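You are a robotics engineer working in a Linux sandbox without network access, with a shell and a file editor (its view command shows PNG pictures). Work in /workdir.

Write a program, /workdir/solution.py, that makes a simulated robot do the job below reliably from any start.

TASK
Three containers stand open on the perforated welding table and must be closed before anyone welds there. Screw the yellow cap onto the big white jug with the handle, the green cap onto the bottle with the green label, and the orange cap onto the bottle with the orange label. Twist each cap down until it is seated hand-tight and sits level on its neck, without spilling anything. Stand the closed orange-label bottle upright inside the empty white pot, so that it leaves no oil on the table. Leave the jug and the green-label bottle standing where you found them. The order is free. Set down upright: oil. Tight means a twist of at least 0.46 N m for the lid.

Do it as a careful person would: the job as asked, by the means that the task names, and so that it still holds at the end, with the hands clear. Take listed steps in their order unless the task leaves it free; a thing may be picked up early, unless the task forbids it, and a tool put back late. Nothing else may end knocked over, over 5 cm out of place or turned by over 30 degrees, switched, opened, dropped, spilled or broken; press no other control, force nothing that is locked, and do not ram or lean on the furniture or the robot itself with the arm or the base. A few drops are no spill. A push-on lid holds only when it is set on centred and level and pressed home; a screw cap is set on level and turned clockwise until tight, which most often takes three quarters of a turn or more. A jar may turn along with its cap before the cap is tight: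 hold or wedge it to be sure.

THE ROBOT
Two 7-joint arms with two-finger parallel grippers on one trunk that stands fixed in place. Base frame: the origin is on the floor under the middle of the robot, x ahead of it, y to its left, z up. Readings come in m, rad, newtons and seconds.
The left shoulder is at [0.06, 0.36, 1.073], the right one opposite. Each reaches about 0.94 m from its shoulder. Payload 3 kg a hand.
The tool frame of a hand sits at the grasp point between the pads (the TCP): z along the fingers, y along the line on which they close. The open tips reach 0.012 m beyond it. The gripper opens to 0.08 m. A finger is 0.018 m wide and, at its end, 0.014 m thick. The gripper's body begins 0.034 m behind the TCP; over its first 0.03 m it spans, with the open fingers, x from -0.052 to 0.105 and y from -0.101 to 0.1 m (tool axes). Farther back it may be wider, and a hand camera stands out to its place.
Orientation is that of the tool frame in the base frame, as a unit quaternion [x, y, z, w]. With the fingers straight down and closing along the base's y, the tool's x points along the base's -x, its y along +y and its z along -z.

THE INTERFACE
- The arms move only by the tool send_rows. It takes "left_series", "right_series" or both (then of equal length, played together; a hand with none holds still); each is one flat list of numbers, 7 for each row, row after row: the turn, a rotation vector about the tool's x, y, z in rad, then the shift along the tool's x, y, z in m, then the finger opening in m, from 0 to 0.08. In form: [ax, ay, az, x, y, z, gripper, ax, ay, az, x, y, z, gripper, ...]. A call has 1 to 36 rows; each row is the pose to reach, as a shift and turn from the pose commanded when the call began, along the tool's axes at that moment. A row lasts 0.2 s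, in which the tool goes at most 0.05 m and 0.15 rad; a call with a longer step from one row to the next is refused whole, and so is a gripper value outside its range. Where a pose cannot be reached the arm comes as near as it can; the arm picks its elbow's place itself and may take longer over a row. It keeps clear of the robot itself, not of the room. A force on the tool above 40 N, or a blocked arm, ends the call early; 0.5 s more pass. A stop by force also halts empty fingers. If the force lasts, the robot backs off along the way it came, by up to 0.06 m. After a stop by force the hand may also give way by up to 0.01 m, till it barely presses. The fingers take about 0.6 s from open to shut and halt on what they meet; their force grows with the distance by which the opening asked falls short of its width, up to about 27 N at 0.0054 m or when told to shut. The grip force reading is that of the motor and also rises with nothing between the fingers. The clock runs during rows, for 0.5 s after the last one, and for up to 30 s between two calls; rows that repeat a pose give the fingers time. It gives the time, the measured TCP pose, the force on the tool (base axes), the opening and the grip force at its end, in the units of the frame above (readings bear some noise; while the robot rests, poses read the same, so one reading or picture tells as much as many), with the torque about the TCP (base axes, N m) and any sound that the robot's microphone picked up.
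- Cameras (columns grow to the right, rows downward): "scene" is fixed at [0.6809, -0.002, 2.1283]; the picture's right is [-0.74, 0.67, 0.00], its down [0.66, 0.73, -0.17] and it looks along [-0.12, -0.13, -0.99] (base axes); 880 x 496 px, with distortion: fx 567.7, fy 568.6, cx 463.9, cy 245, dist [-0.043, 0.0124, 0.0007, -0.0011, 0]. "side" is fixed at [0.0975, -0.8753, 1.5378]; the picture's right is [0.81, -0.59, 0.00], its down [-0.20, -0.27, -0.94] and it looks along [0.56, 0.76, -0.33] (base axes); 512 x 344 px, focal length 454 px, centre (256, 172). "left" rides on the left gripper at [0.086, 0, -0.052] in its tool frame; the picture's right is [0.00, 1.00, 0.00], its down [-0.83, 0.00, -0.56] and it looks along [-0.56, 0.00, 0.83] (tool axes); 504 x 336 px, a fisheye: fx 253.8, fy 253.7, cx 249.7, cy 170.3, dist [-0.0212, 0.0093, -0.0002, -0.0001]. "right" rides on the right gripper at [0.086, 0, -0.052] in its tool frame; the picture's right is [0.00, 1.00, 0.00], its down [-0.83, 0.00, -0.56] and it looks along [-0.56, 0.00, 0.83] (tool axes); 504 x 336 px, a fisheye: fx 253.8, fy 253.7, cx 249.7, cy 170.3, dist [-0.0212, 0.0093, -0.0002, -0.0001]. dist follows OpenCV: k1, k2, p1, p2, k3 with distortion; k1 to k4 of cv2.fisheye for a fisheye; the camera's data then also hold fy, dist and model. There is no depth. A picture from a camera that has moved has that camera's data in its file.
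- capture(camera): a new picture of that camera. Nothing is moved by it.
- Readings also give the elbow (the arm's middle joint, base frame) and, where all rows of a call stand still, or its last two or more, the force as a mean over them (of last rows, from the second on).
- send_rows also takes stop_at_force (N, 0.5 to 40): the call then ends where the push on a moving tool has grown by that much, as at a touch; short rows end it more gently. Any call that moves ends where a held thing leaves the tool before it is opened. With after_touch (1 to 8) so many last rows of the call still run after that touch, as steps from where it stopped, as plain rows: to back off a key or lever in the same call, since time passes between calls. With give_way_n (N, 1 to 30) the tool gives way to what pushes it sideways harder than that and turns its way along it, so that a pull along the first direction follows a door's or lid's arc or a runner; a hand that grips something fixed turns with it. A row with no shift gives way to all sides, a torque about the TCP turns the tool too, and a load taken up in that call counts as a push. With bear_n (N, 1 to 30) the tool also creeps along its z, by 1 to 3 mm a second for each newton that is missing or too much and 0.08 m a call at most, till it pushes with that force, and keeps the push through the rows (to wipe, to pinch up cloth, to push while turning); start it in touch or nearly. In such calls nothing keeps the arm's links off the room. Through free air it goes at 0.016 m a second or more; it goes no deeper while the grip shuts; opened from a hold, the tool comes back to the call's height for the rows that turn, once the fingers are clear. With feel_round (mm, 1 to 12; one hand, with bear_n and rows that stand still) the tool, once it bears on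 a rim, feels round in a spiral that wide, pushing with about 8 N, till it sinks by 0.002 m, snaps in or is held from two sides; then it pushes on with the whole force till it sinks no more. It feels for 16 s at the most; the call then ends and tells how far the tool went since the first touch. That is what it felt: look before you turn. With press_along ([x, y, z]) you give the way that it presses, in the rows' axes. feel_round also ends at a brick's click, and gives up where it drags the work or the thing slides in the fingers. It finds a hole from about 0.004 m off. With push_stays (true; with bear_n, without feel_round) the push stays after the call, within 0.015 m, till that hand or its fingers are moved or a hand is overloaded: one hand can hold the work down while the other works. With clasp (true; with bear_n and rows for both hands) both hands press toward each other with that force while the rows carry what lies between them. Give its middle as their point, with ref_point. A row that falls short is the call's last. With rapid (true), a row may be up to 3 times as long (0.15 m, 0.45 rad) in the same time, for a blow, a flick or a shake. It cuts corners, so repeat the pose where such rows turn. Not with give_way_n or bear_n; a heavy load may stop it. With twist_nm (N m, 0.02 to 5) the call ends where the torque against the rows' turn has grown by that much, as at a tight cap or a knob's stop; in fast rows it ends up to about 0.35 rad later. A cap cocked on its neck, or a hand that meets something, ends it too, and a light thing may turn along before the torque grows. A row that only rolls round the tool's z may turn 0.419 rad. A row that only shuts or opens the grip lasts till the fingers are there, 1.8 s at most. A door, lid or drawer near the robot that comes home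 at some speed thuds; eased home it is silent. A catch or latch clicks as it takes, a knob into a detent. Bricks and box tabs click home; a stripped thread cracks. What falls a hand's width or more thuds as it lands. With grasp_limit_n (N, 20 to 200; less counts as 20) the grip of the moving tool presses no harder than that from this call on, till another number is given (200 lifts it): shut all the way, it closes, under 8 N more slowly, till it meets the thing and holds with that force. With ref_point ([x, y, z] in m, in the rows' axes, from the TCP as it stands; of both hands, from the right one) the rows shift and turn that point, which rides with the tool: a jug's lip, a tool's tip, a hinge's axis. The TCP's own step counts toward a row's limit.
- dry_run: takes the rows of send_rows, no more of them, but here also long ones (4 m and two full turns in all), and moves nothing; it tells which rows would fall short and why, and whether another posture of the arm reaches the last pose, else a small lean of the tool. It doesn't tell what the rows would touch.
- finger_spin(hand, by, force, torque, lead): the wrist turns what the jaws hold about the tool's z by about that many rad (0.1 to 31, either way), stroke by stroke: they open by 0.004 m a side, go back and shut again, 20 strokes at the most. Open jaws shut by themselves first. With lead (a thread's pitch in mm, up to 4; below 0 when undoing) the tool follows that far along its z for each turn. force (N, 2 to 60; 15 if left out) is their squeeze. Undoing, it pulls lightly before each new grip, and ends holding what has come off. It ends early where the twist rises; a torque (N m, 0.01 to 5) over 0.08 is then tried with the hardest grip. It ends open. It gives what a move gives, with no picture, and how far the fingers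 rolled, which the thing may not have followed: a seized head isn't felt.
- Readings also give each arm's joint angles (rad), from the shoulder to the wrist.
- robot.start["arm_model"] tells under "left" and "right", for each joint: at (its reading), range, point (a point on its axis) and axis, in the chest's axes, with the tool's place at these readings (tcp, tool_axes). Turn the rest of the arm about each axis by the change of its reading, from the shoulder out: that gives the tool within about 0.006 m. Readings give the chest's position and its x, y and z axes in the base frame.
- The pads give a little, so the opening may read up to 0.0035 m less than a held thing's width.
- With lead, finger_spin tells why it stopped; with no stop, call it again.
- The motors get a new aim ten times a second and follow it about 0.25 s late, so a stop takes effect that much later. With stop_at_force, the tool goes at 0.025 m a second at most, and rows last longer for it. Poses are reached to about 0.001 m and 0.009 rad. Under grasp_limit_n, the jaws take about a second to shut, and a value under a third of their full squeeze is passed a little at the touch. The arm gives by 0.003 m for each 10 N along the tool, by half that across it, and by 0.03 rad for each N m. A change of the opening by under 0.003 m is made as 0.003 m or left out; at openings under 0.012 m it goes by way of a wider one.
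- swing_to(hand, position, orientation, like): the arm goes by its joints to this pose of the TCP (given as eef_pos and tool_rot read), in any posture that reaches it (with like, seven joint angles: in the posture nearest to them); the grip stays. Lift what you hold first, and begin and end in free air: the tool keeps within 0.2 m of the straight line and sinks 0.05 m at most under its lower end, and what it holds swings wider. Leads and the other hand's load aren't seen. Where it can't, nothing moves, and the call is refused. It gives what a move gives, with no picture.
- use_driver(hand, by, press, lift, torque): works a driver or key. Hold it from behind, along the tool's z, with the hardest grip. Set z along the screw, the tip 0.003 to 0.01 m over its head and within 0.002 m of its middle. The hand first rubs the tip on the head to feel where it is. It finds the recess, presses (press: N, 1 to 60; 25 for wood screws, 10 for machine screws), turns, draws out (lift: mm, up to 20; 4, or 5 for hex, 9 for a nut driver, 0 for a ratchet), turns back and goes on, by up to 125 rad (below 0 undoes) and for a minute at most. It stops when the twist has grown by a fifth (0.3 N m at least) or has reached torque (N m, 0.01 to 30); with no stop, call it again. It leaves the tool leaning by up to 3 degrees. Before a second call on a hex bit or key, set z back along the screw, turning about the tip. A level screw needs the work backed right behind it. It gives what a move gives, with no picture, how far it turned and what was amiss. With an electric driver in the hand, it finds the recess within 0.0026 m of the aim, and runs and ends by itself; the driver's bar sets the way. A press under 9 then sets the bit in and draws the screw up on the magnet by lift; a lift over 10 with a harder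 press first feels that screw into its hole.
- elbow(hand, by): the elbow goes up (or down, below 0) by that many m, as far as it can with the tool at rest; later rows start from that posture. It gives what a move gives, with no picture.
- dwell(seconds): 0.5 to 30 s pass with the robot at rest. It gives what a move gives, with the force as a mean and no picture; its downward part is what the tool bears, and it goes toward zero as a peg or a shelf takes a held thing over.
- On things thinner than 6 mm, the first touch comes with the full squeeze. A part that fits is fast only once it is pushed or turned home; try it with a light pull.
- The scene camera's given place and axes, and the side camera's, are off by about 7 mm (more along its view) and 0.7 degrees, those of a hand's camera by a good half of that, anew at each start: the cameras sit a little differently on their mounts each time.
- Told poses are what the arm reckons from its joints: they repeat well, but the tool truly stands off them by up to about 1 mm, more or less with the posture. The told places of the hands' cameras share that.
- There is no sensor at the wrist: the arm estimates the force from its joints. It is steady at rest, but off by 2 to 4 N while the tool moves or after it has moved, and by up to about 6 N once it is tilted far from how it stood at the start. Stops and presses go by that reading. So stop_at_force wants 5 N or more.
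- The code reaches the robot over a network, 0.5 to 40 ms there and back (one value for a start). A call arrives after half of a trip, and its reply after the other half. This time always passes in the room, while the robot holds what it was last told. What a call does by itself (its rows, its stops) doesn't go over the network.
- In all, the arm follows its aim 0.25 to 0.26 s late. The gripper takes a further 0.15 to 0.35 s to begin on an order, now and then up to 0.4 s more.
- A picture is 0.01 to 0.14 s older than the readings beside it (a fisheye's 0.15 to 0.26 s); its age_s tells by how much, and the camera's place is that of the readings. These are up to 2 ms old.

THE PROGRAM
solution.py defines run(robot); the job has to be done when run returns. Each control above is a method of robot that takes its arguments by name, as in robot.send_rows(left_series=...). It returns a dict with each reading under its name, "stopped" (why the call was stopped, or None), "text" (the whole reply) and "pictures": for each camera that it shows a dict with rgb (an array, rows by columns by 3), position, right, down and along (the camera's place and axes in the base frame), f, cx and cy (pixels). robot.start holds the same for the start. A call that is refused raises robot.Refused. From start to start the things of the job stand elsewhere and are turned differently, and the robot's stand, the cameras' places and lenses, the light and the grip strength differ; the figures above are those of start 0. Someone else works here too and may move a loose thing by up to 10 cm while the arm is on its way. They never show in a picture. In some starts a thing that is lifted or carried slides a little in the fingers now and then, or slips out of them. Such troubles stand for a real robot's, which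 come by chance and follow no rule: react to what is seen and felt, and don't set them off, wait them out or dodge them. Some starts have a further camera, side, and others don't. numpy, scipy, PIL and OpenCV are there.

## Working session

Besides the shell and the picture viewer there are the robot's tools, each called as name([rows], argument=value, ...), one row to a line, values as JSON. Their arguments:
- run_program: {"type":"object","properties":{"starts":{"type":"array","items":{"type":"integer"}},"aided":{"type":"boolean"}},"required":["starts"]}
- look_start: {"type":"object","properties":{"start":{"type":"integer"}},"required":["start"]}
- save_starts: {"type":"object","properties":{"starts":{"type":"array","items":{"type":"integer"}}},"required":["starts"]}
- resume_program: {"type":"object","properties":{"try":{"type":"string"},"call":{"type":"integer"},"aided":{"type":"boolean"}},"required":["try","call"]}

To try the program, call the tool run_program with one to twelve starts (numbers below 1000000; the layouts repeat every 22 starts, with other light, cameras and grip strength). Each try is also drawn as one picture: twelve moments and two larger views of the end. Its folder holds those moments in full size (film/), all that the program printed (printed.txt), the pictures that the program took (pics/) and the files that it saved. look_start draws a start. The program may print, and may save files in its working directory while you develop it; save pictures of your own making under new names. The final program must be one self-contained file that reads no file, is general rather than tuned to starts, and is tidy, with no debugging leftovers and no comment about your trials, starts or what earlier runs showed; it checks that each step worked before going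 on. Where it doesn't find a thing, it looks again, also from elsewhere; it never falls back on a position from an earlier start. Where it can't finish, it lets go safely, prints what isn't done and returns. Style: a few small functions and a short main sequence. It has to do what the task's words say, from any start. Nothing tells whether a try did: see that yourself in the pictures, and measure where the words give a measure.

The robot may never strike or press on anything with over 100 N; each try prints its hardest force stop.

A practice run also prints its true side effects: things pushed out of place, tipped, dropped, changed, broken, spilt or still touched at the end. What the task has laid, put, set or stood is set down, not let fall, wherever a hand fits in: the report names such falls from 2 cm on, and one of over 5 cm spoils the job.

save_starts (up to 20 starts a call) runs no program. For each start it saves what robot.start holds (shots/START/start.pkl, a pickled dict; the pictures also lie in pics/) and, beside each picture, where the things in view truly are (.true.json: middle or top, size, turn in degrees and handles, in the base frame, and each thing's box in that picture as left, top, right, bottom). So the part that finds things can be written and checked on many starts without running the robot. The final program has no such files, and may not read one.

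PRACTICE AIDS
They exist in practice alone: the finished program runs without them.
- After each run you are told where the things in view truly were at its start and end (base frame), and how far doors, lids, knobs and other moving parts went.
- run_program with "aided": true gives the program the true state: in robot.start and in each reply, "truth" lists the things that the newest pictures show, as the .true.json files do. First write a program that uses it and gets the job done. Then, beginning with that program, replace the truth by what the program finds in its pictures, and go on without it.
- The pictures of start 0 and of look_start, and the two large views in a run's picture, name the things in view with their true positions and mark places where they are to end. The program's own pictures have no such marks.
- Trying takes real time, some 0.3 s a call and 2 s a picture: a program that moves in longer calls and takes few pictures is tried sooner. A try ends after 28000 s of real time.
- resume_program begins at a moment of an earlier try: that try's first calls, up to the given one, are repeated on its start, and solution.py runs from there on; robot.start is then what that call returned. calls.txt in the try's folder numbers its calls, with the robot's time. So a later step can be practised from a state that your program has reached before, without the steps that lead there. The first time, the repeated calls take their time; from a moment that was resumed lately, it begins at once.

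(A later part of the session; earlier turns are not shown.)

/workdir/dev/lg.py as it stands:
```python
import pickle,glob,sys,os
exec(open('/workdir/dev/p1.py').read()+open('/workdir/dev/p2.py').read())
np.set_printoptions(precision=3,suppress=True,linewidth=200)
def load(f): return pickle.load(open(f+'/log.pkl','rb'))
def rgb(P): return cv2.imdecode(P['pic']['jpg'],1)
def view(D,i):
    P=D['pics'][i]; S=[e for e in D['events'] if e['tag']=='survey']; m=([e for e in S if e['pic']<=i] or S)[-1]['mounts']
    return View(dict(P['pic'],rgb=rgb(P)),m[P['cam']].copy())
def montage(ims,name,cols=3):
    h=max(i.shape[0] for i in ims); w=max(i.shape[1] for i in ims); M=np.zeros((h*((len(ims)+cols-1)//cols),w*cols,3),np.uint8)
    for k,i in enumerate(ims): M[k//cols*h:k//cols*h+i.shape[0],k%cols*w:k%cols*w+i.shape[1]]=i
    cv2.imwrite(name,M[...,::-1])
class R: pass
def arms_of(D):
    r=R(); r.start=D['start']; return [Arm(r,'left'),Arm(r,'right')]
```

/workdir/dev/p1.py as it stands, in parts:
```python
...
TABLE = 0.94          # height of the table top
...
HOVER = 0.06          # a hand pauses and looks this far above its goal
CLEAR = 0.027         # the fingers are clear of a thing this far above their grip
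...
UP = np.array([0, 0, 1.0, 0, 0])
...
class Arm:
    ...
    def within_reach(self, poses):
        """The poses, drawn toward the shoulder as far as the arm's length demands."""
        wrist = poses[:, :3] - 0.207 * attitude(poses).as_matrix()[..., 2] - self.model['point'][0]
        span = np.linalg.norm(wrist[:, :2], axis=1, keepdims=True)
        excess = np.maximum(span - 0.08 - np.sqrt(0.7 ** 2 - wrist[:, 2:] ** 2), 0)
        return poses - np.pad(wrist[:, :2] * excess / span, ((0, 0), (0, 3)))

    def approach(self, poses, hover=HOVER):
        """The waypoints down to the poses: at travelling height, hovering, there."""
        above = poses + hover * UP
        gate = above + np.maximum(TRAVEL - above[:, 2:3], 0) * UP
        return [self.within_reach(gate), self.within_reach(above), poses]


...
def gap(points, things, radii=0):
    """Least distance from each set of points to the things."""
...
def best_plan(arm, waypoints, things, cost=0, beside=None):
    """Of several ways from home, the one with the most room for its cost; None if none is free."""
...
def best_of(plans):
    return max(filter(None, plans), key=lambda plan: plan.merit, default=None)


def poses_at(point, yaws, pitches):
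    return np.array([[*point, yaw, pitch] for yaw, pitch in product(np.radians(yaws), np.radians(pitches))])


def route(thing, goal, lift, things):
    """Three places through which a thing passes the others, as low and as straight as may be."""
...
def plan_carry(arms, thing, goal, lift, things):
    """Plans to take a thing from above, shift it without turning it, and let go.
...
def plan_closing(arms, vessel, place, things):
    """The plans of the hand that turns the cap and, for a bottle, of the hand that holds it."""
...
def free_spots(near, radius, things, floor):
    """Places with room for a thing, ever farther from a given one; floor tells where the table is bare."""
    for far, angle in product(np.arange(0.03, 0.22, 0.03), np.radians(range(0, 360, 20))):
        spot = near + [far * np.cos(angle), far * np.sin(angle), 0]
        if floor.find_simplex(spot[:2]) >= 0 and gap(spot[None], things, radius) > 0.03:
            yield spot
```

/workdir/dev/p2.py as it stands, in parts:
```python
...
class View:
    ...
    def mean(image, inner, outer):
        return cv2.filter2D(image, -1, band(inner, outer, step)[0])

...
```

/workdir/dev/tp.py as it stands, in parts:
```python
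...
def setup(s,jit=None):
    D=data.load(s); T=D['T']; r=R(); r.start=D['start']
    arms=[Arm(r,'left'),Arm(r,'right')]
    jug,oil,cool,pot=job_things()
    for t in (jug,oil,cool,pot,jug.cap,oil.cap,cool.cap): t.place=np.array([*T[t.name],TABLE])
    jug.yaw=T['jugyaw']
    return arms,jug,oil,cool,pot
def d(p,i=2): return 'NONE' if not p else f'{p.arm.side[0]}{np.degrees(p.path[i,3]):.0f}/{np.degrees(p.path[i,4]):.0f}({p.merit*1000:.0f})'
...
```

View /workdir/runs/038_start133/film.png

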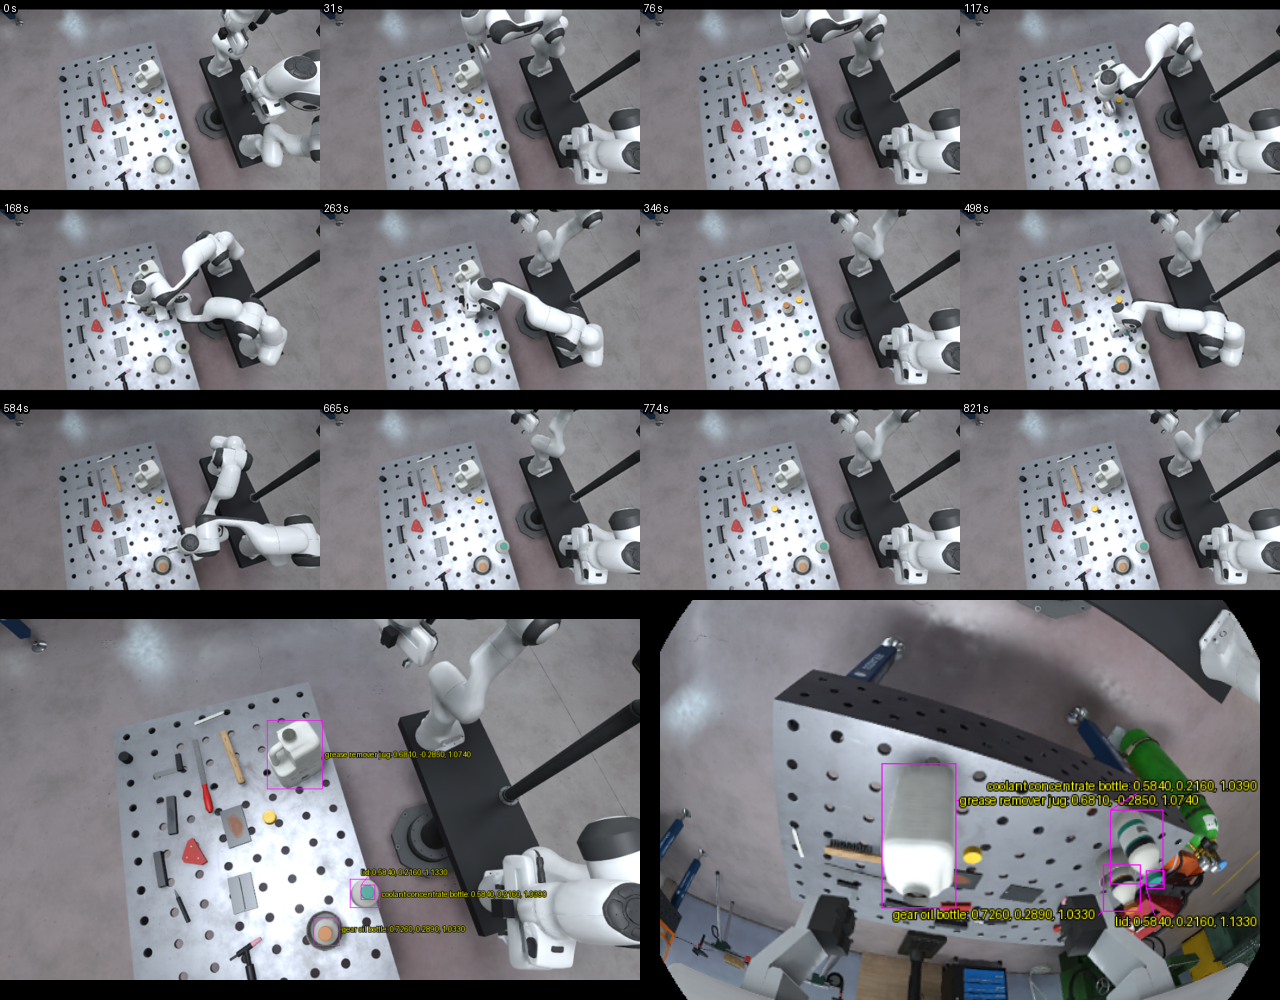

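View /workdir/runs/038_start138/film.png

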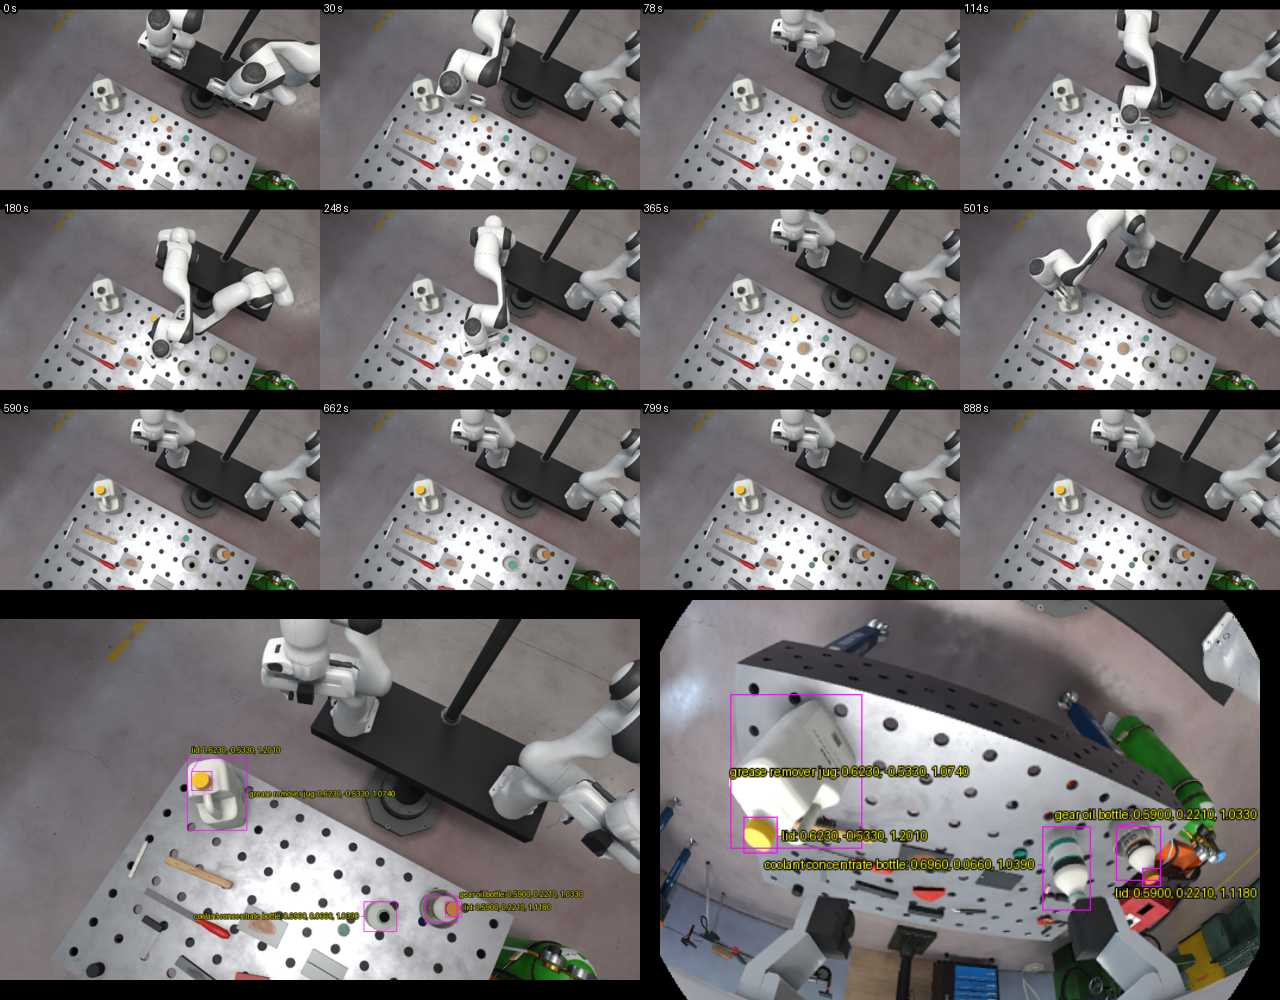

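```bash
cd /workdir/dev; cat > a1.py <<'E'
from lg import *
for s in (133,138,135):
    D=load(f'/workdir/runs/038_start{s}')
    for e in D['events']:
        if e['tag']=='survey': print(s,round(e['t']),{k[:8]:(None if v is None else v[:2].round(3).tolist()) for k,v in e['places'].items()})
E
OMP_NUM_THREADS=1 python3 a1.py; cat data.py; python3 - <<'E'
import sys; sys.path.insert(0,'/workdir/dev')
import data,numpy as np
for s in range(22):
    T=data.load(s)['T']; print(s,{k[:8]:np.round(v,2).tolist() for k,v in T.items()})
E
```

```text
133 42 {'yellow c': [0.64, -0.141], 'orange c': [0.649, -0.02], 'green ca': [0.65, 0.1], 'pot': [0.73, 0.286], 'green-la': [0.584, 0.218], 'orange-l': [0.732, -0.076], 'jug': [0.671, -0.285]}
133 86 {'yellow c': [0.64, -0.141], 'orange c': [0.65, -0.02], 'green ca': [0.65, 0.1], 'pot': [0.73, 0.287], 'green-la': [0.584, 0.218], 'orange-l': [0.732, -0.076], 'jug': [0.67, -0.285]}
133 308 {'yellow c': [0.64, -0.141], 'green ca': [0.65, 0.1], 'pot': [0.729, 0.287], 'green-la': [0.584, 0.218], 'orange-l': [0.73, -0.075], 'jug': [0.67, -0.285]}
133 364 {'yellow c': [0.64, -0.141], 'green ca': [0.65, 0.1], 'pot': [0.729, 0.286], 'green-la': [0.584, 0.218], 'orange-l': [0.73, -0.075], 'jug': [0.67, -0.285]}
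133 408 {'yellow c': [0.64, -0.141], 'green ca': [0.65, 0.1], 'pot': [0.729, 0.287], 'green-la': [0.584, 0.218], 'orange-l': [0.73, -0.075], 'jug': [0.67, -0.285]}
133 483 {'yellow c': [0.64, -0.141], 'green ca': [0.65, 0.1], 'pot': [0.73, 0.286], 'green-la': [0.584, 0.218], 'orange-l': [0.729, 0.289], 'jug': [0.671, -0.285]}
133 666 {'yellow c': [0.64, -0.141], 'pot': [0.73, 0.286], 'green-la': [0.584, 0.216], 'orange-l': [0.729, 0.289], 'jug': [0.681, -0.285]}
133 726 {'yellow c': [0.822, -0.125], 'pot': [0.73, 0.286], 'green-la': [0.584, 0.216], 'orange-l': [0.728, 0.289], 'jug': [0.67, -0.285]}
133 770 {'yellow c': [0.822, -0.125], 'pot': [0.73, 0.286], 'green-la': [0.584, 0.216], 'orange-l': [0.729, 0.289], 'jug': [0.67, -0.285]}
133 812 {'yellow c': [0.822, -0.125], 'pot': [0.73, 0.286], 'green-la': [0.584, 0.216], 'orange-l': [0.728, 0.289], 'jug': [0.67, -0.285]}
138 39 {'yellow c': [0.59, -0.24], 'orange c': [0.6, -0.12], 'green ca': [0.6, 0.001], 'pot': [0.591, 0.221], 'green-la': [0.761, 0.071], 'orange-l': [0.727, -0.091], 'jug': [0.623, -0.535]}
138 96 {'yellow c': [0.59, -0.24], 'orange c': [0.6, -0.119], 'green ca': [0.6, 0.001], 'pot': [0.591, 0.221], 'green-la': [0.76, 0.07], 'orange-l': [0.727, -0.091], 'jug': [0.622, -0.535]}
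138 319 {'yellow c': [0.59, -0.24], 'green ca': [0.6, 0.001], 'pot': [0.591, 0.221], 'green-la': [0.76, 0.07], 'orange-l': [0.725, -0.092], 'jug': [0.622, -0.535]}
138 400 {'yellow c': [0.59, -0.24], 'green ca': [0.6, 0.001], 'pot': [0.591, 0.221], 'green-la': [0.726, 0.082], 'orange-l': [0.725, -0.093], 'jug': [0.622, -0.535]}
138 549 {'green ca': [0.6, 0.001], 'pot': [0.591, 0.221], 'green-la': [0.726, 0.082], 'orange-l': [0.725, -0.093], 'jug': [0.624, -0.533]}
138 625 {'green ca': [0.599, 0.001], 'pot': [0.592, 0.22], 'green-la': [0.726, 0.082], 'orange-l': [0.59, 0.223], 'jug': [0.624, -0.533]}
138 697 {'pot': [0.592, 0.22], 'green-la': [0.725, 0.084], 'orange-l': [0.59, 0.222], 'jug': [0.624, -0.533]}
138 767 {'green ca': [0.784, -0.002], 'pot': [0.592, 0.22], 'green-la': [0.718, 0.087], 'orange-l': [0.59, 0.222], 'jug': [0.624, -0.532]}
138 835 {'green ca': [0.784, -0.002], 'pot': [0.592, 0.22], 'green-la': [0.696, 0.067], 'orange-l': [0.59, 0.222], 'jug': [0.624, -0.532]}
138 880 {'green ca': [0.784, -0.002], 'pot': [0.592, 0.22], 'green-la': [0.696, 0.067], 'orange-l': [0.59, 0.222], 'jug': [0.624, -0.532]}
135 42 {'yellow c': [0.49, -0.24], 'orange c': [0.5, -0.119], 'green ca': [0.5, 0.0], 'pot': [0.494, 0.139], 'green-la': [0.715, 0.039], 'orange-l': [0.608, -0.081], 'jug': [0.551, -0.525]}
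135 135 {'yellow c': [0.49, -0.24], 'orange c': [0.5, -0.12], 'green ca': [0.499, 0.0], 'pot': [0.494, 0.139], 'green-la': [0.715, 0.039], 'orange-l': [0.608, -0.081], 'jug': [0.551, -0.525]}
135 353 {'yellow c': [0.49, -0.24], 'green ca': [0.499, 0.0], 'pot': [0.494, 0.138], 'green-la': [0.715, 0.039], 'orange-l': [0.607, -0.082], 'jug': [0.551, -0.525]}
135 408 {'yellow c': [0.49, -0.24], 'green ca': [0.499, 0.001], 'pot': [0.494, 0.139], 'green-la': [0.715, 0.039], 'orange-l': [0.607, -0.082], 'jug': [0.551, -0.525]}
135 556 {'green ca': [0.5, 0.0], 'pot': [0.494, 0.139], 'green-la': [0.715, 0.04], 'orange-l': [0.607, -0.082], 'jug': [0.551, -0.524]}
135 629 {'green ca': [0.5, 0.0], 'pot': [0.494, 0.139], 'green-la': [0.715, 0.039], 'orange-l': [0.492, 0.142], 'jug': [0.551, -0.525]}
135 855 {'pot': [0.494, 0.139], 'green-la': [0.735, 0.08], 'orange-l': [0.492, 0.141], 'jug': [0.551, -0.525]}
135 921 {'pot': [0.494, 0.139], 'green-la': [0.737, 0.06], 'orange-l': [0.492, 0.141], 'jug': [0.551, -0.524]}
135 974 {'pot': [0.494, 0.139], 'green-la': [0.737, 0.06], 'orange-l': [0.492, 0.141], 'jug': [0.551, -0.524]}
135 1039 {'pot': [0.494, 0.138], 'green-la': [0.784, 0.102], 'orange-l': [0.492, 0.141], 'jug': [0.551, -0.524]}
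import pickle,glob,numpy as np
def load(s):
    f=[f for f in glob.glob(f'/workdir/runs/01[0-2]_start{s}/log.pkl')+sorted(glob.glob(f'/workdir/runs/02[0134]_start{s}/log.pkl'))][0] if isinstance(s,int) else s
    D=pickle.load(open(f,'rb')); T={}
    lids=set()
    for tr in [D['start']['truth']]+[l['truth'] for l in D['log'][:9]]:
        for t in tr or []:
            if t['name']=='lid': lids.add(tuple(t['centre']))
            elif t['name']=='grease remover jug': T['jug']=np.array(t['centre'][:2]); T['jugyaw']=np.radians(t['yaw'])
            elif t['name'].startswith('coolant'): T['green-label bottle']=np.array(t['centre'][:2])
            elif t['name'].startswith('gear'): T['orange-label bottle']=np.array(t['centre'][:2])
            elif t['name']=='drip pot': T['pot']=np.array(t.get('centre',t.get('top'))[:2])
    lids=sorted(lids,key=lambda c:c[1])
    y=[l for l in lids if l[2]>0.95]
    if y: g=np.array(y[0][:2])+[0.01,0.24]
    elif lids: g=np.array(lids[-1][:2])
    else: g=load(s%22)['T']['green cap']
    if isinstance(s,int) and s>=22: g=load(s%22)['T']['green cap']
    T['green cap']=g; T['orange cap']=g-[0,0.12]; T['yellow cap']=g-[0.01,0.24]
    D['T']=T; D['nl']=len(lids)
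    return D
0 {'jug': [0.63, -0.42], 'jugyaw': 0.8, 'green-la': [0.65, -0.02], 'orange-l': [0.77, -0.04], 'pot': [0.67, 0.2], 'green ca': [0.55, 0.0], 'orange c': [0.55, -0.12], 'yellow c': [0.54, -0.24]}
1 {'jug': [0.68, -0.28], 'jugyaw': 0.28, 'green-la': [0.58, 0.22], 'orange-l': [0.73, -0.08], 'pot': [0.73, 0.29], 'green ca': [0.65, 0.1], 'orange c': [0.65, -0.02], 'yellow c': [0.64, -0.14]}
2 {'jug': [0.6, -0.51], 'jugyaw': -3.07, 'green-la': [0.65, -0.05], 'orange-l': [0.72, -0.21], 'pot': [0.62, 0.14], 'green ca': [0.55, -0.05], 'orange c': [0.55, -0.17], 'yellow c': [0.54, -0.29]}
3 {'jug': [0.55, -0.53], 'jugyaw': -2.78, 'green-la': [0.72, 0.04], 'orange-l': [0.61, -0.08], 'pot': [0.5, 0.14], 'green ca': [0.5, 0.0], 'orange c': [0.5, -0.12], 'yellow c': [0.49, -0.24]}
4 {'jug': [0.55, -0.43], 'jugyaw': -0.58, 'green-la': [0.69, 0.04], 'orange-l': [0.65, -0.14], 'pot': [0.54, 0.19], 'green ca': [0.5, 0.05], 'orange c': [0.5, -0.07], 'yellow c': [0.49, -0.19]}
5 {'jug': [0.57, -0.49], 'jugyaw': -2.18, 'green-la': [0.59, -0.01], 'orange-l': [0.72, 0.01], 'pot': [0.55, 0.26], 'green ca': [0.5, 0.0], 'orange c': [0.5, -0.12], 'yellow c': [0.49, -0.24]}
6 {'jug': [0.62, -0.54], 'jugyaw': 0.77, 'green-la': [0.76, 0.07], 'orange-l': [0.73, -0.09], 'pot': [0.59, 0.22], 'green ca': [0.6, 0.0], 'orange c': [0.6, -0.12], 'yellow c': [0.59, -0.24]}
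7 {'jug': [0.48, -0.51], 'jugyaw': -1.73, 'green-la': [0.44, 0.08], 'orange-l': [0.62, -0.16], 'pot': [0.45, 0.23], 'green ca': [0.45, 0.0], 'orange c': [0.45, -0.12], 'yellow c': [0.44, -0.24]}
8 {'jug': [0.69, -0.39], 'jugyaw': 1.61, 'green-la': [0.73, 0.17], 'orange-l': [0.66, -0.17], 'pot': [0.58, 0.37], 'green ca': [0.55, 0.1], 'orange c': [0.55, -0.02], 'yellow c': [0.54, -0.14]}
9 {'jug': [0.71, -0.52], 'jugyaw': -0.24, 'green-la': [0.75, 0.05], 'orange-l': [0.82, -0.09], 'pot': [0.69, 0.35], 'green ca': [0.6, 0.0], 'orange c': [0.6, -0.12], 'yellow c': [0.59, -0.24]}
10 {'jug': [0.74, -0.51], 'jugyaw': 1.83, 'green-la': [0.65, 0.23], 'orange-l': [0.81, 0.01], 'pot': [0.81, 0.22], 'green ca': [0.65, 0.05], 'orange c': [0.65, -0.07], 'yellow c': [0.64, -0.19]}
11 {'jug': [0.61, -0.33], 'jugyaw': 0.56, 'green-la': [0.5, 0.28], 'orange-l': [0.68, 0.06], 'pot': [0.66, 0.34], 'green ca': [0.55, 0.1], 'orange c': [0.55, -0.02], 'yellow c': [0.54, -0.14]}
12 {'jug': [0.66, -0.46], 'jugyaw': -1.08, 'green-la': [0.8, 0.14], 'orange-l': [0.73, -0.09], 'pot': [0.6, 0.26], 'green ca': [0.65, 0.05], 'orange c': [0.65, -0.07], 'yellow c': [0.64, -0.19]}
13 {'jug': [0.5, -0.37], 'jugyaw': -2.06, 'green-la': [0.71, 0.28], 'orange-l': [0.61, 0.06], 'pot': [0.52, 0.44], 'green ca': [0.5, 0.1], 'orange c': [0.5, -0.02], 'yellow c': [0.49, -0.14]}
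14 {'jug': [0.54, -0.54], 'jugyaw': 0.21, 'green-la': [0.62, 0.08], 'orange-l': [0.56, -0.06], 'pot': [0.61, 0.36], 'green ca': [0.45, 0.0], 'orange c': [0.45, -0.12], 'yellow c': [0.44, -0.24]}
15 {'jug': [0.64, -0.58], 'jugyaw': -0.56, 'green-la': [0.64, -0.03], 'orange-l': [0.78, -0.02], 'pot': [0.5, 0.15], 'green ca': [0.55, -0.05], 'orange c': [0.55, -0.17], 'yellow c': [0.54, -0.29]}
16 {'jug': [0.58, -0.25], 'jugyaw': 0.14, 'green-la': [0.38, 0.17], 'orange-l': [0.68, -0.1], 'pot': [0.56, 0.18], 'green ca': [0.45, 0.0], 'orange c': [0.45, -0.12], 'yellow c': [0.44, -0.24]}
17 {'jug': [0.63, -0.46], 'jugyaw': 1.61, 'green-la': [0.65, 0.14], 'orange-l': [0.65, -0.11], 'pot': [0.54, 0.32], 'green ca': [0.5, 0.05], 'orange c': [0.5, -0.07], 'yellow c': [0.49, -0.19]}
18 {'jug': [0.68, -0.41], 'jugyaw': 1.33, 'green-la': [0.69, 0.08], 'orange-l': [0.67, -0.08], 'pot': [0.56, 0.38], 'green ca': [0.55, 0.1], 'orange c': [0.55, -0.02], 'yellow c': [0.54, -0.14]}
19 {'jug': [0.59, -0.46], 'jugyaw': 1.9, 'green-la': [0.62, 0.02], 'orange-l': [0.68, -0.11], 'pot': [0.51, 0.3], 'green ca': [0.5, -0.05], 'orange c': [0.5, -0.17], 'yellow c': [0.49, -0.29]}
20 {'jug': [0.55, -0.38], 'jugyaw': 2.34, 'green-la': [0.43, 0.2], 'orange-l': [0.62, -0.01], 'pot': [0.49, 0.38], 'green ca': [0.45, 0.1], 'orange c': [0.45, -0.02], 'yellow c': [0.44, -0.14]}
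21 {'jug': [0.6, -0.43], 'jugyaw': 2.74, 'green-la': [0.65, 0.04], 'orange-l': [0.68, -0.09], 'pot': [0.74, 0.27], 'green ca': [0.55, 0.05], 'orange c': [0.55, -0.07], 'yellow c': [0.54, -0.19]}
```

```bash
cd /workdir/dev; cat > a2.py <<'E'
import sys,time
from tp import *
from dataclasses import replace
def carry2(arms, thing, goal, lift, things):
    places = route(thing, goal, lift, things)
    if places is None: return None
    pitches = (-24, -12, 0, 12, 24, 36)
    take = poses_at(thing.place + [0, 0, thing.grip], range(-180, 181, 10), pitches)
    up, via, over, put = (take + [*(place - thing.place), 0, 0] for place in (*places, goal))
    return best_of(best_plan(arm, [*arm.approach(take), arm.within_reach(up), arm.within_reach(via), over, *arm.approach(put + CLEAR * UP, 0.035)[::-1]],
                             things, 0.04 * np.abs(take[:, 4])) for arm in arms)
rng=np.random.default_rng(int(sys.argv[1])); res=[]
for it in range(130):
    s=int(rng.integers(22)); arms,jug,oil,cool,pot=setup(s)
    k=int(rng.integers(3)); v=(jug,oil,cool)[k]
    things=[jug,oil,cool,pot,*[w.cap for w in (jug,oil,cool)[k:]]]; floor=Delaunay([t.place[:2] for t in [jug,oil,cool,pot,jug.cap,oil.cap,cool.cap]])
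    if v.collar and v.place[0]>0.74: continue
    oth=[t for t in things if t is not v.cap]; edge=v.cap.place[0]-0.07
    while True:
        p=v.cap.place+rng.uniform()**2*(v.place-v.cap.place)+np.r_[rng.normal(0,0.11,2),0]
        if gap(p[None],oth,v.cap.radius)>0 and p[0]>edge: break
    v.cap.place=p; goal=v.place+[0,0,v.seat]
    t0=time.time(); a=plan_carry(arms,v.cap,goal,HOVER,oth); t1=time.time()-t0
    b=a or carry2(arms,v.cap,goal,HOVER,oth); c=a; own=a
    if not a:
        own=plan_carry(arms,v.cap,p,HOVER,oth)
        for n,spot in enumerate(free_spots(np.array([0.5,-0.05,TABLE]),v.cap.radius,oth,floor)):
            c=plan_carry(arms,replace(v.cap,place=spot),goal,HOVER,oth) and plan_carry(arms,v.cap,spot,HOVER,oth)
            if c or n>5: break
        print(s,v.cap.name,p[:2].round(3),'gap %.3f'%gap(p[None],oth,v.cap.radius),min(oth,key=lambda t:gap(p[None],[t])).name,'| reach',d(b),'own',d(own),'two',d(c),'%.1fs'%t1,flush=True)
    res.append([bool(a),bool(b),bool(c),bool(b or c)])
print(len(res),np.mean(res,0))
E
(OMP_NUM_THREADS=1 timeout 560 python3 a2.py 1 > o1.txt &  OMP_NUM_THREADS=1 timeout 560 python3 a2.py 2 > o2.txt; wait); cat o1.txt o2.txt
```

```text
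2 green cap [ 0.581 -0.026] gap 0.012 green-label bottle | reach NONE own NONE two NONE 0.3s
12 orange cap [ 0.675 -0.132] gap 0.012 orange-label bottle | reach NONE own NONE two NONE 0.3s
10 green cap [0.734 0.151] gap 0.024 pot | reach l-100/-24(-14) own r80/24(-12) two NONE 0.3s
19 yellow cap [ 0.656 -0.333] gap 0.028 jug | reach NONE own NONE two NONE 0.3s
16 yellow cap [ 0.451 -0.271] gap 0.017 jug | reach NONE own l-10/24(-20) two l-10/24(-20) 0.3s
6 orange cap [ 0.817 -0.059] gap 0.041 orange-label bottle | reach NONE own NONE two NONE 0.3s
19 yellow cap [ 0.782 -0.472] gap 0.095 jug | reach NONE own NONE two NONE 0.3s
12 orange cap [ 0.946 -0.185] gap 0.180 orange-label bottle | reach NONE own NONE two NONE 0.3s
21 yellow cap [ 0.657 -0.31 ] gap 0.048 jug | reach NONE own NONE two NONE 0.3s
12 yellow cap [ 0.805 -0.375] gap 0.090 jug | reach NONE own NONE two NONE 0.3s
4 yellow cap [ 0.445 -0.39 ] gap 0.005 jug | reach NONE own NONE two NONE 0.3s
16 orange cap [ 0.546 -0.157] gap 0.021 jug | reach NONE own NONE two NONE 0.3s
2 green cap [ 0.677 -0.104] gap 0.002 green-label bottle | reach NONE own NONE two NONE 0.3s
17 yellow cap [ 0.71  -0.582] gap 0.030 jug | reach NONE own NONE two NONE 0.3s
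17 green cap [0.697 0.073] gap 0.028 green-label bottle | reach NONE own NONE two NONE 0.3s
8 yellow cap [ 0.723 -0.048] gap 0.075 orange-label bottle | reach r40/-12(-6) own l-80/0(25) two l-60/12(6) 0.4s
8 green cap [0.676 0.3  ] gap 0.040 pot | reach NONE own l-30/-12(-1) two NONE 0.3s
11 green cap [0.608 0.239] gap 0.032 pot | reach r100/24(-15) own r100/24(-15) two NONE 0.4s
3 yellow cap [ 0.746 -0.475] gap 0.092 jug | reach NONE own NONE two NONE 0.3s
1 yellow cap [ 0.857 -0.156] gap 0.089 orange-label bottle | reach NONE own NONE two NONE 0.2s
115 [0.82608696 0.85217391 0.84347826 0.86086957]
12 yellow cap [ 0.754 -0.343] gap 0.061 jug | reach NONE own NONE two NONE 0.3s
16 orange cap [ 0.602 -0.12 ] gap 0.024 orange-label bottle | reach NONE own NONE two NONE 0.3s
21 yellow cap [ 0.813 -0.572] gap 0.149 jug | reach NONE own NONE two NONE 0.3s
11 green cap [0.632 0.024] gap 0.008 orange-label bottle | reach NONE own NONE two NONE 0.3s
4 orange cap [ 0.821 -0.206] gap 0.126 orange-label bottle | reach r20/0(3) own r10/0(3) two NONE 0.4s
5 yellow cap [ 0.692 -0.433] gap 0.010 jug | reach NONE own NONE two NONE 0.3s
21 green cap [0.724 0.024] gap 0.017 green-label bottle | reach NONE own NONE two NONE 0.3s
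18 green cap [0.76  0.028] gap 0.031 green-label bottle | reach NONE own NONE two NONE 0.3s
13 yellow cap [ 0.614 -0.389] gap 0.028 jug | reach NONE own NONE two NONE 0.2s
8 green cap [0.778 0.226] gap 0.014 green-label bottle | reach NONE own NONE two NONE 0.3s
2 green cap [0.71  0.006] gap 0.024 green-label bottle | reach NONE own NONE two NONE 0.3s
4 green cap [0.628 0.104] gap 0.033 green-label bottle | reach NONE own NONE two NONE 0.3s
3 yellow cap [ 0.657 -0.421] gap 0.030 jug | reach NONE own NONE two NONE 0.3s
4 orange cap [ 0.804 -0.059] gap 0.088 green-label bottle | reach NONE own NONE two NONE 0.3s
21 green cap [ 0.794 -0.137] gap 0.064 orange-label bottle | reach r100/24(-13) own r100/24(-11) two NONE 0.3s
16 green cap [0.479 0.134] gap 0.019 pot | reach NONE own NONE two NONE 0.3s
21 orange cap [ 0.707 -0.016] gap 0.020 green-label bottle | reach NONE own NONE two NONE 0.3s
21 green cap [0.59  0.069] gap 0.008 green-label bottle | reach NONE own NONE two NONE 0.3s
21 green cap [ 0.643 -0.055] gap 0.001 orange-label bottle | reach NONE own NONE two NONE 0.3s
21 green cap [0.584 0.022] gap 0.009 green-label bottle | reach NONE own NONE two NONE 0.3s
1 orange cap [ 0.823 -0.132] gap 0.052 orange-label bottle | reach NONE own NONE two NONE 0.3s
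8 yellow cap [ 0.74  -0.185] gap 0.020 orange-label bottle | reach NONE own NONE two NONE 0.3s
11 orange cap [0.759 0.003] gap 0.041 orange-label bottle | reach r90/24(-12) own r100/12(-3) two r100/12(-2) 0.3s
19 green cap [ 0.697 -0.042] gap 0.019 orange-label bottle | reach NONE own NONE two NONE 0.2s
12 yellow cap [ 0.671 -0.606] gap 0.023 jug | reach NONE own NONE two NONE 0.3s
17 green cap [ 0.725 -0.025] gap 0.060 orange-label bottle | reach l-130/-12(-11) own r100/-24(-9) two NONE 0.3s
8 green cap [0.894 0.18 ] gap 0.103 green-label bottle | reach NONE own NONE two NONE 0.3s
122 [0.77868852 0.81147541 0.78688525 0.81147541]
```

```bash
cd /workdir/dev; cat > a3.py <<'E'
import sys,time
from tp import *
from dataclasses import replace
def carry2(arms, thing, goal, lift, things, pitches = (-24, -12, 0, 12, 24, 36)):
    places = route(thing, goal, lift, things)
    if places is None: return None
    take = poses_at(thing.place + [0, 0, thing.grip], range(-180, 181, 10), pitches)
    up, via, over, put = (take + [*(place - thing.place), 0, 0] for place in (*places, goal))
    return best_of(best_plan(arm, [*arm.approach(take), arm.within_reach(up), arm.within_reach(via), over, *arm.approach(put + CLEAR * UP, 0.035)[::-1]],
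                             things, 0.04 * np.abs(take[:, 4])) for arm in arms)
rng=np.random.default_rng(int(sys.argv[1])); res=[]
for it in range(130):
    s=int(rng.integers(22)); arms,jug,oil,cool,pot=setup(s)
    k=int(rng.integers(3)); v=(jug,oil,cool)[k]
    things=[jug,oil,cool,pot,*[w.cap for w in (jug,oil,cool)[k:]]]; floor=Delaunay([t.place[:2] for t in [jug,oil,cool,pot,jug.cap,oil.cap,cool.cap]])
    if v.collar and v.place[0]>0.74: continue
    if k==2: oil.place=pot.place.copy()
    oth=[t for t in things if t is not v.cap]; edge=v.cap.place[0]-0.07
    while True:
        p=v.cap.place+rng.uniform()**2*(v.place-v.cap.place)+np.r_[rng.normal(0,0.11,2),0]
        if gap(p[None],oth,v.cap.radius)>0 and p[0]>edge: break
    v.cap.place=p; goal=v.place+[0,0,v.seat]
    a=plan_carry(arms,v.cap,goal,HOVER,oth)
    b=a or carry2(arms,v.cap,goal,HOVER,oth); c=e=g=b
    if not b:
        c=carry2(arms,v.cap,goal,HOVER,oth,(-36,))
        if k==0: e=carry2(arms,v.cap,goal,HOVER,[t for t in oth if t is not oil])
        else:
            rest=[t for t in oth if t is not v]; why='cap'
            if carry2(arms,v.cap,goal,HOVER,rest):
              why='spot'
              for n,spot in enumerate(free_spots(v.place,v.radius,[v.cap,*rest],floor)):
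                e=carry2(arms,v.cap,spot+[0,0,v.seat],HOVER,[replace(v,place=spot),*rest]) and plan_closing(arms,v,spot,rest) and plan_carry(arms,v,spot,0.012,[v.cap,*rest])
                if e: break
        print(s,v.cap.name,p[:2].round(3),'gap %.3f'%gap(p[None],oth,v.cap.radius),min(oth,key=lambda t:gap(p[None],[t])).name,'| -36',d(c),'shift',d(e),k and not e and why,flush=True)
    res.append([bool(a),bool(b),bool(c),bool(e),bool(c or e)])
print(len(res),np.mean(res,0))
E
(OMP_NUM_THREADS=1 timeout 560 python3 a3.py 1 > o1.txt &  OMP_NUM_THREADS=1 timeout 560 python3 a3.py 2 > o2.txt; wait); cat o1.txt o2.txt
```

```text
2 green cap [ 0.581 -0.026] gap 0.012 green-label bottle | -36 NONE shift r30/12(19) False
12 orange cap [ 0.675 -0.132] gap 0.012 orange-label bottle | -36 NONE shift r30/24(9) False
19 yellow cap [ 0.656 -0.333] gap 0.028 jug | -36 r90/-36(-22) shift NONE 0
16 yellow cap [ 0.451 -0.271] gap 0.017 jug | -36 NONE shift NONE 0
6 orange cap [ 0.817 -0.059] gap 0.041 orange-label bottle | -36 NONE shift r30/0(27) False
19 yellow cap [ 0.782 -0.472] gap 0.095 jug | -36 NONE shift NONE 0
12 orange cap [ 0.946 -0.185] gap 0.180 orange-label bottle | -36 NONE shift NONE cap
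21 yellow cap [ 0.657 -0.31 ] gap 0.048 jug | -36 r70/-36(-21) shift NONE 0
12 yellow cap [ 0.805 -0.375] gap 0.090 jug | -36 NONE shift NONE 0
4 yellow cap [ 0.445 -0.39 ] gap 0.005 jug | -36 NONE shift NONE 0
16 orange cap [ 0.546 -0.157] gap 0.021 jug | -36 NONE shift r30/0(22) False
2 green cap [ 0.677 -0.104] gap 0.002 green-label bottle | -36 NONE shift r30/12(18) False
17 yellow cap [ 0.71  -0.582] gap 0.030 jug | -36 r-100/-36(-25) shift NONE 0
8 green cap [0.676 0.3  ] gap 0.040 pot | -36 NONE shift NONE cap
3 yellow cap [ 0.746 -0.475] gap 0.092 jug | -36 r50/-36(-20) shift NONE 0
1 yellow cap [ 0.857 -0.156] gap 0.089 orange-label bottle | -36 NONE shift NONE 0
115 [0.83478261 0.86086957 0.89565217 0.90434783 0.93913043]
12 yellow cap [ 0.754 -0.343] gap 0.061 jug | -36 r80/-36(-23) shift NONE 0
16 orange cap [ 0.602 -0.12 ] gap 0.024 orange-label bottle | -36 NONE shift r110/0(22) False
21 yellow cap [ 0.813 -0.572] gap 0.149 jug | -36 r-110/-36(-22) shift NONE 0
5 yellow cap [ 0.692 -0.433] gap 0.010 jug | -36 NONE shift NONE 0
21 green cap [0.724 0.024] gap 0.017 green-label bottle | -36 NONE shift l-30/0(26) False
18 green cap [0.76  0.028] gap 0.031 green-label bottle | -36 r-80/-36(-31) shift l-30/0(26) False
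13 yellow cap [ 0.614 -0.389] gap 0.028 jug | -36 NONE shift NONE 0
8 green cap [0.778 0.226] gap 0.014 green-label bottle | -36 NONE shift l-20/0(26) False
2 green cap [0.71  0.006] gap 0.024 green-label bottle | -36 NONE shift r30/0(27) False
4 green cap [0.628 0.104] gap 0.033 green-label bottle | -36 NONE shift l-40/0(26) False
15 green cap [ 0.773 -0.026] gap 0.071 green-label bottle | -36 NONE shift r40/0(26) False
3 yellow cap [ 0.657 -0.421] gap 0.030 jug | -36 r90/-36(-23) shift NONE 0
4 orange cap [ 0.804 -0.059] gap 0.088 green-label bottle | -36 NONE shift r30/0(26) False
16 green cap [0.479 0.134] gap 0.019 pot | -36 NONE shift r40/0(29) False
21 orange cap [ 0.707 -0.016] gap 0.020 green-label bottle | -36 NONE shift r50/0(27) False
21 green cap [0.59  0.069] gap 0.008 green-label bottle | -36 NONE shift l-30/12(18) False
21 green cap [0.584 0.022] gap 0.009 green-label bottle | -36 NONE shift l-30/12(18) False
1 orange cap [ 0.823 -0.132] gap 0.052 orange-label bottle | -36 NONE shift NONE cap
8 yellow cap [ 0.74  -0.185] gap 0.020 orange-label bottle | -36 NONE shift r60/-12(-4) 0
12 yellow cap [ 0.671 -0.606] gap 0.023 jug | -36 NONE shift NONE 0
8 green cap [0.894 0.18 ] gap 0.103 green-label bottle | -36 NONE shift l-20/0(26) False
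122 [0.80327869 0.82786885 0.86065574 0.94262295 0.96721311]
```

```bash
cd /workdir/dev; cat > a4.py <<'E'
import pickle,glob,numpy as np,collections
S=collections.defaultdict(list)
for f in sorted(glob.glob('/workdir/runs/03[0-8]_start*/log.pkl')):
    D=pickle.load(open(f,'rb')); E=D['events']; pitch=None; what=None
    for i,e in enumerate(E):
        if e['tag']=='fetch': pitch=round(e['pose'][1]); what=e['name']; n=0
        if e['tag']=='sight' and isinstance(e.get('fit'),dict):
            nxt=E[i+1]['tag'] if i+1<len(E) else ''
            prv=E[i-1]['tag']
            if prv=='fetch': S[('take','cap' if 'cap' in what else 'bottle',pitch)].append((round(e['fit']['share'],2),f[14:-8]))
            elif nxt=='inhand': S[('neck',e['name'][:3],pitch)].append((round(e['fit']['share'],2),f[14:-8]))
        if e['tag']=='inhand' and pitch is not None: S[('inhand','',pitch)].append((round(e['fit']['share'],2),f[14:-8]))
for k in sorted(S,key=str):
    v=sorted(S[k]); print(k,len(v),'med',v[len(v)//2][0],v[:4])
E
python3 a4.py
```

```text
('inhand', '', -24) 1 med 0.57 [(np.float32(0.57), '038_start133')]
('inhand', '', 0) 117 med 0.69 [(np.float32(0.48), '038_start137'), (np.float32(0.53), '038_start132'), (np.float32(0.55), '038_start147'), (np.float32(0.57), '030_start129')]
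('inhand', '', 12) 25 med 0.7 [(np.float32(0.49), '038_start133'), (np.float32(0.53), '038_start138'), (np.float32(0.62), '030_start122'), (np.float32(0.63), '038_start142')]
('inhand', '', 24) 9 med 0.78 [(np.float32(0.68), '038_start139'), (np.float32(0.74), '038_start135'), (np.float32(0.76), '038_start135'), (np.float32(0.77), '037_start126')]
('neck', 'gre', -24) 1 med 0.53 [(np.float32(0.53), '038_start133')]
('neck', 'gre', 0) 20 med 0.88 [(np.float32(0.81), '030_start131'), (np.float32(0.81), '038_start147'), (np.float32(0.83), '030_start130'), (np.float32(0.85), '038_start134')]
('neck', 'gre', 12) 4 med 0.89 [(np.float32(0.81), '030_start121'), (np.float32(0.88), '038_start138'), (np.float32(0.89), '030_start122'), (np.float32(0.91), '038_start141')]
('neck', 'gre', 24) 5 med 0.84 [(np.float32(0.8), '038_start135'), (np.float32(0.81), '038_start135'), (np.float32(0.84), '038_start139'), (np.float32(0.88), '038_start135')]
('neck', 'jug', 0) 33 med 0.86 [(np.float32(0.73), '037_start122'), (np.float32(0.76), '030_start122'), (np.float32(0.76), '038_start138'), (np.float32(0.78), '037_start128')]
('neck', 'jug', 12) 7 med 0.83 [(np.float32(0.75), '038_start142'), (np.float32(0.82), '037_start120'), (np.float32(0.83), '037_start120'), (np.float32(0.83), '037_start120')]
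('neck', 'jug', 24) 4 med 0.86 [(np.float32(0.83), '037_start126'), (np.float32(0.85), '037_start126'), (np.float32(0.86), '030_start126'), (np.float32(0.86), '037_start126')]
('neck', 'ora', 0) 64 med 0.84 [(np.float32(0.71), '036_start131'), (np.float32(0.73), '030_start131'), (np.float32(0.73), '035_start124'), (np.float32(0.73), '038_start136')]
('neck', 'ora', 12) 14 med 0.92 [(np.float32(0.83), '038_start133'), (np.float32(0.83), '038_start141'), (np.float32(0.87), '038_start141'), (np.float32(0.9), '030_start122')]
('take', 'bottle', -12) 1 med 0.94 [(np.float32(0.94), '038_start132')]
('take', 'bottle', 0) 18 med 0.81 [(np.float32(0.29), '038_start142'), (np.float32(0.71), '035_start126'), (np.float32(0.71), '036_start126'), (np.float32(0.76), '030_start124')]
('take', 'bottle', 12) 13 med 0.92 [(np.float32(0.35), '038_start135'), (np.float32(0.75), '030_start127'), (np.float32(0.77), '030_start128'), (np.float32(0.78), '030_start126')]
('take', 'bottle', 18) 22 med 0.73 [(np.float32(0.45), '038_start135'), (np.float32(0.49), '038_start135'), (np.float32(0.62), '038_start138'), (np.float32(0.64), '038_start135')]
('take', 'bottle', 24) 10 med 0.94 [(np.float32(0.56), '030_start122'), (np.float32(0.73), '030_start129'), (np.float32(0.73), '030_start131'), (np.float32(0.83), '030_start120')]
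('take', 'bottle', 26) 4 med 0.77 [(np.float32(0.71), '038_start134'), (np.float32(0.75), '038_start140'), (np.float32(0.77), '038_start133'), (np.float32(0.77), '038_start133')]
('take', 'bottle', 36) 3 med 0.68 [(np.float32(0.64), '038_start132'), (np.float32(0.68), '038_start141'), (np.float32(0.69), '038_start141')]
('take', 'cap', -12) 1 med 0.82 [(np.float32(0.82), '038_start133')]
('take', 'cap', -24) 1 med 0.74 [(np.float32(0.74), '038_start133')]
('take', 'cap', 0) 114 med 0.76 [(np.float32(0.1), '038_start141'), (np.float32(0.12), '038_start147'), (np.float32(0.14), '038_start139'), (np.float32(0.14), '038_start140')]
('take', 'cap', 12) 22 med 0.78 [(np.float32(0.0), '038_start142'), (np.float32(0.11), '038_start138'), (np.float32(0.14), '038_start141'), (np.float32(0.17), '038_start142')]
('take', 'cap', 24) 5 med 0.72 [(np.float32(0.57), '037_start126'), (np.float32(0.67), '030_start126'), (np.float32(0.72), '038_start135'), (np.float32(0.74), '038_start133')]
```

```bash
cd /workdir/dev; cat > a5.py <<'E'
from lg import *
D=load('/workdir/runs/038_start133')
montage([cv2.resize(rgb(D['pics'][i])[120:336,120:380],None,fx=2.4,fy=2.4,interpolation=cv2.INTER_CUBIC) for i in (62,19)],'m.png',2)
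E
python3 a5.py
```

```text
(no output)
```

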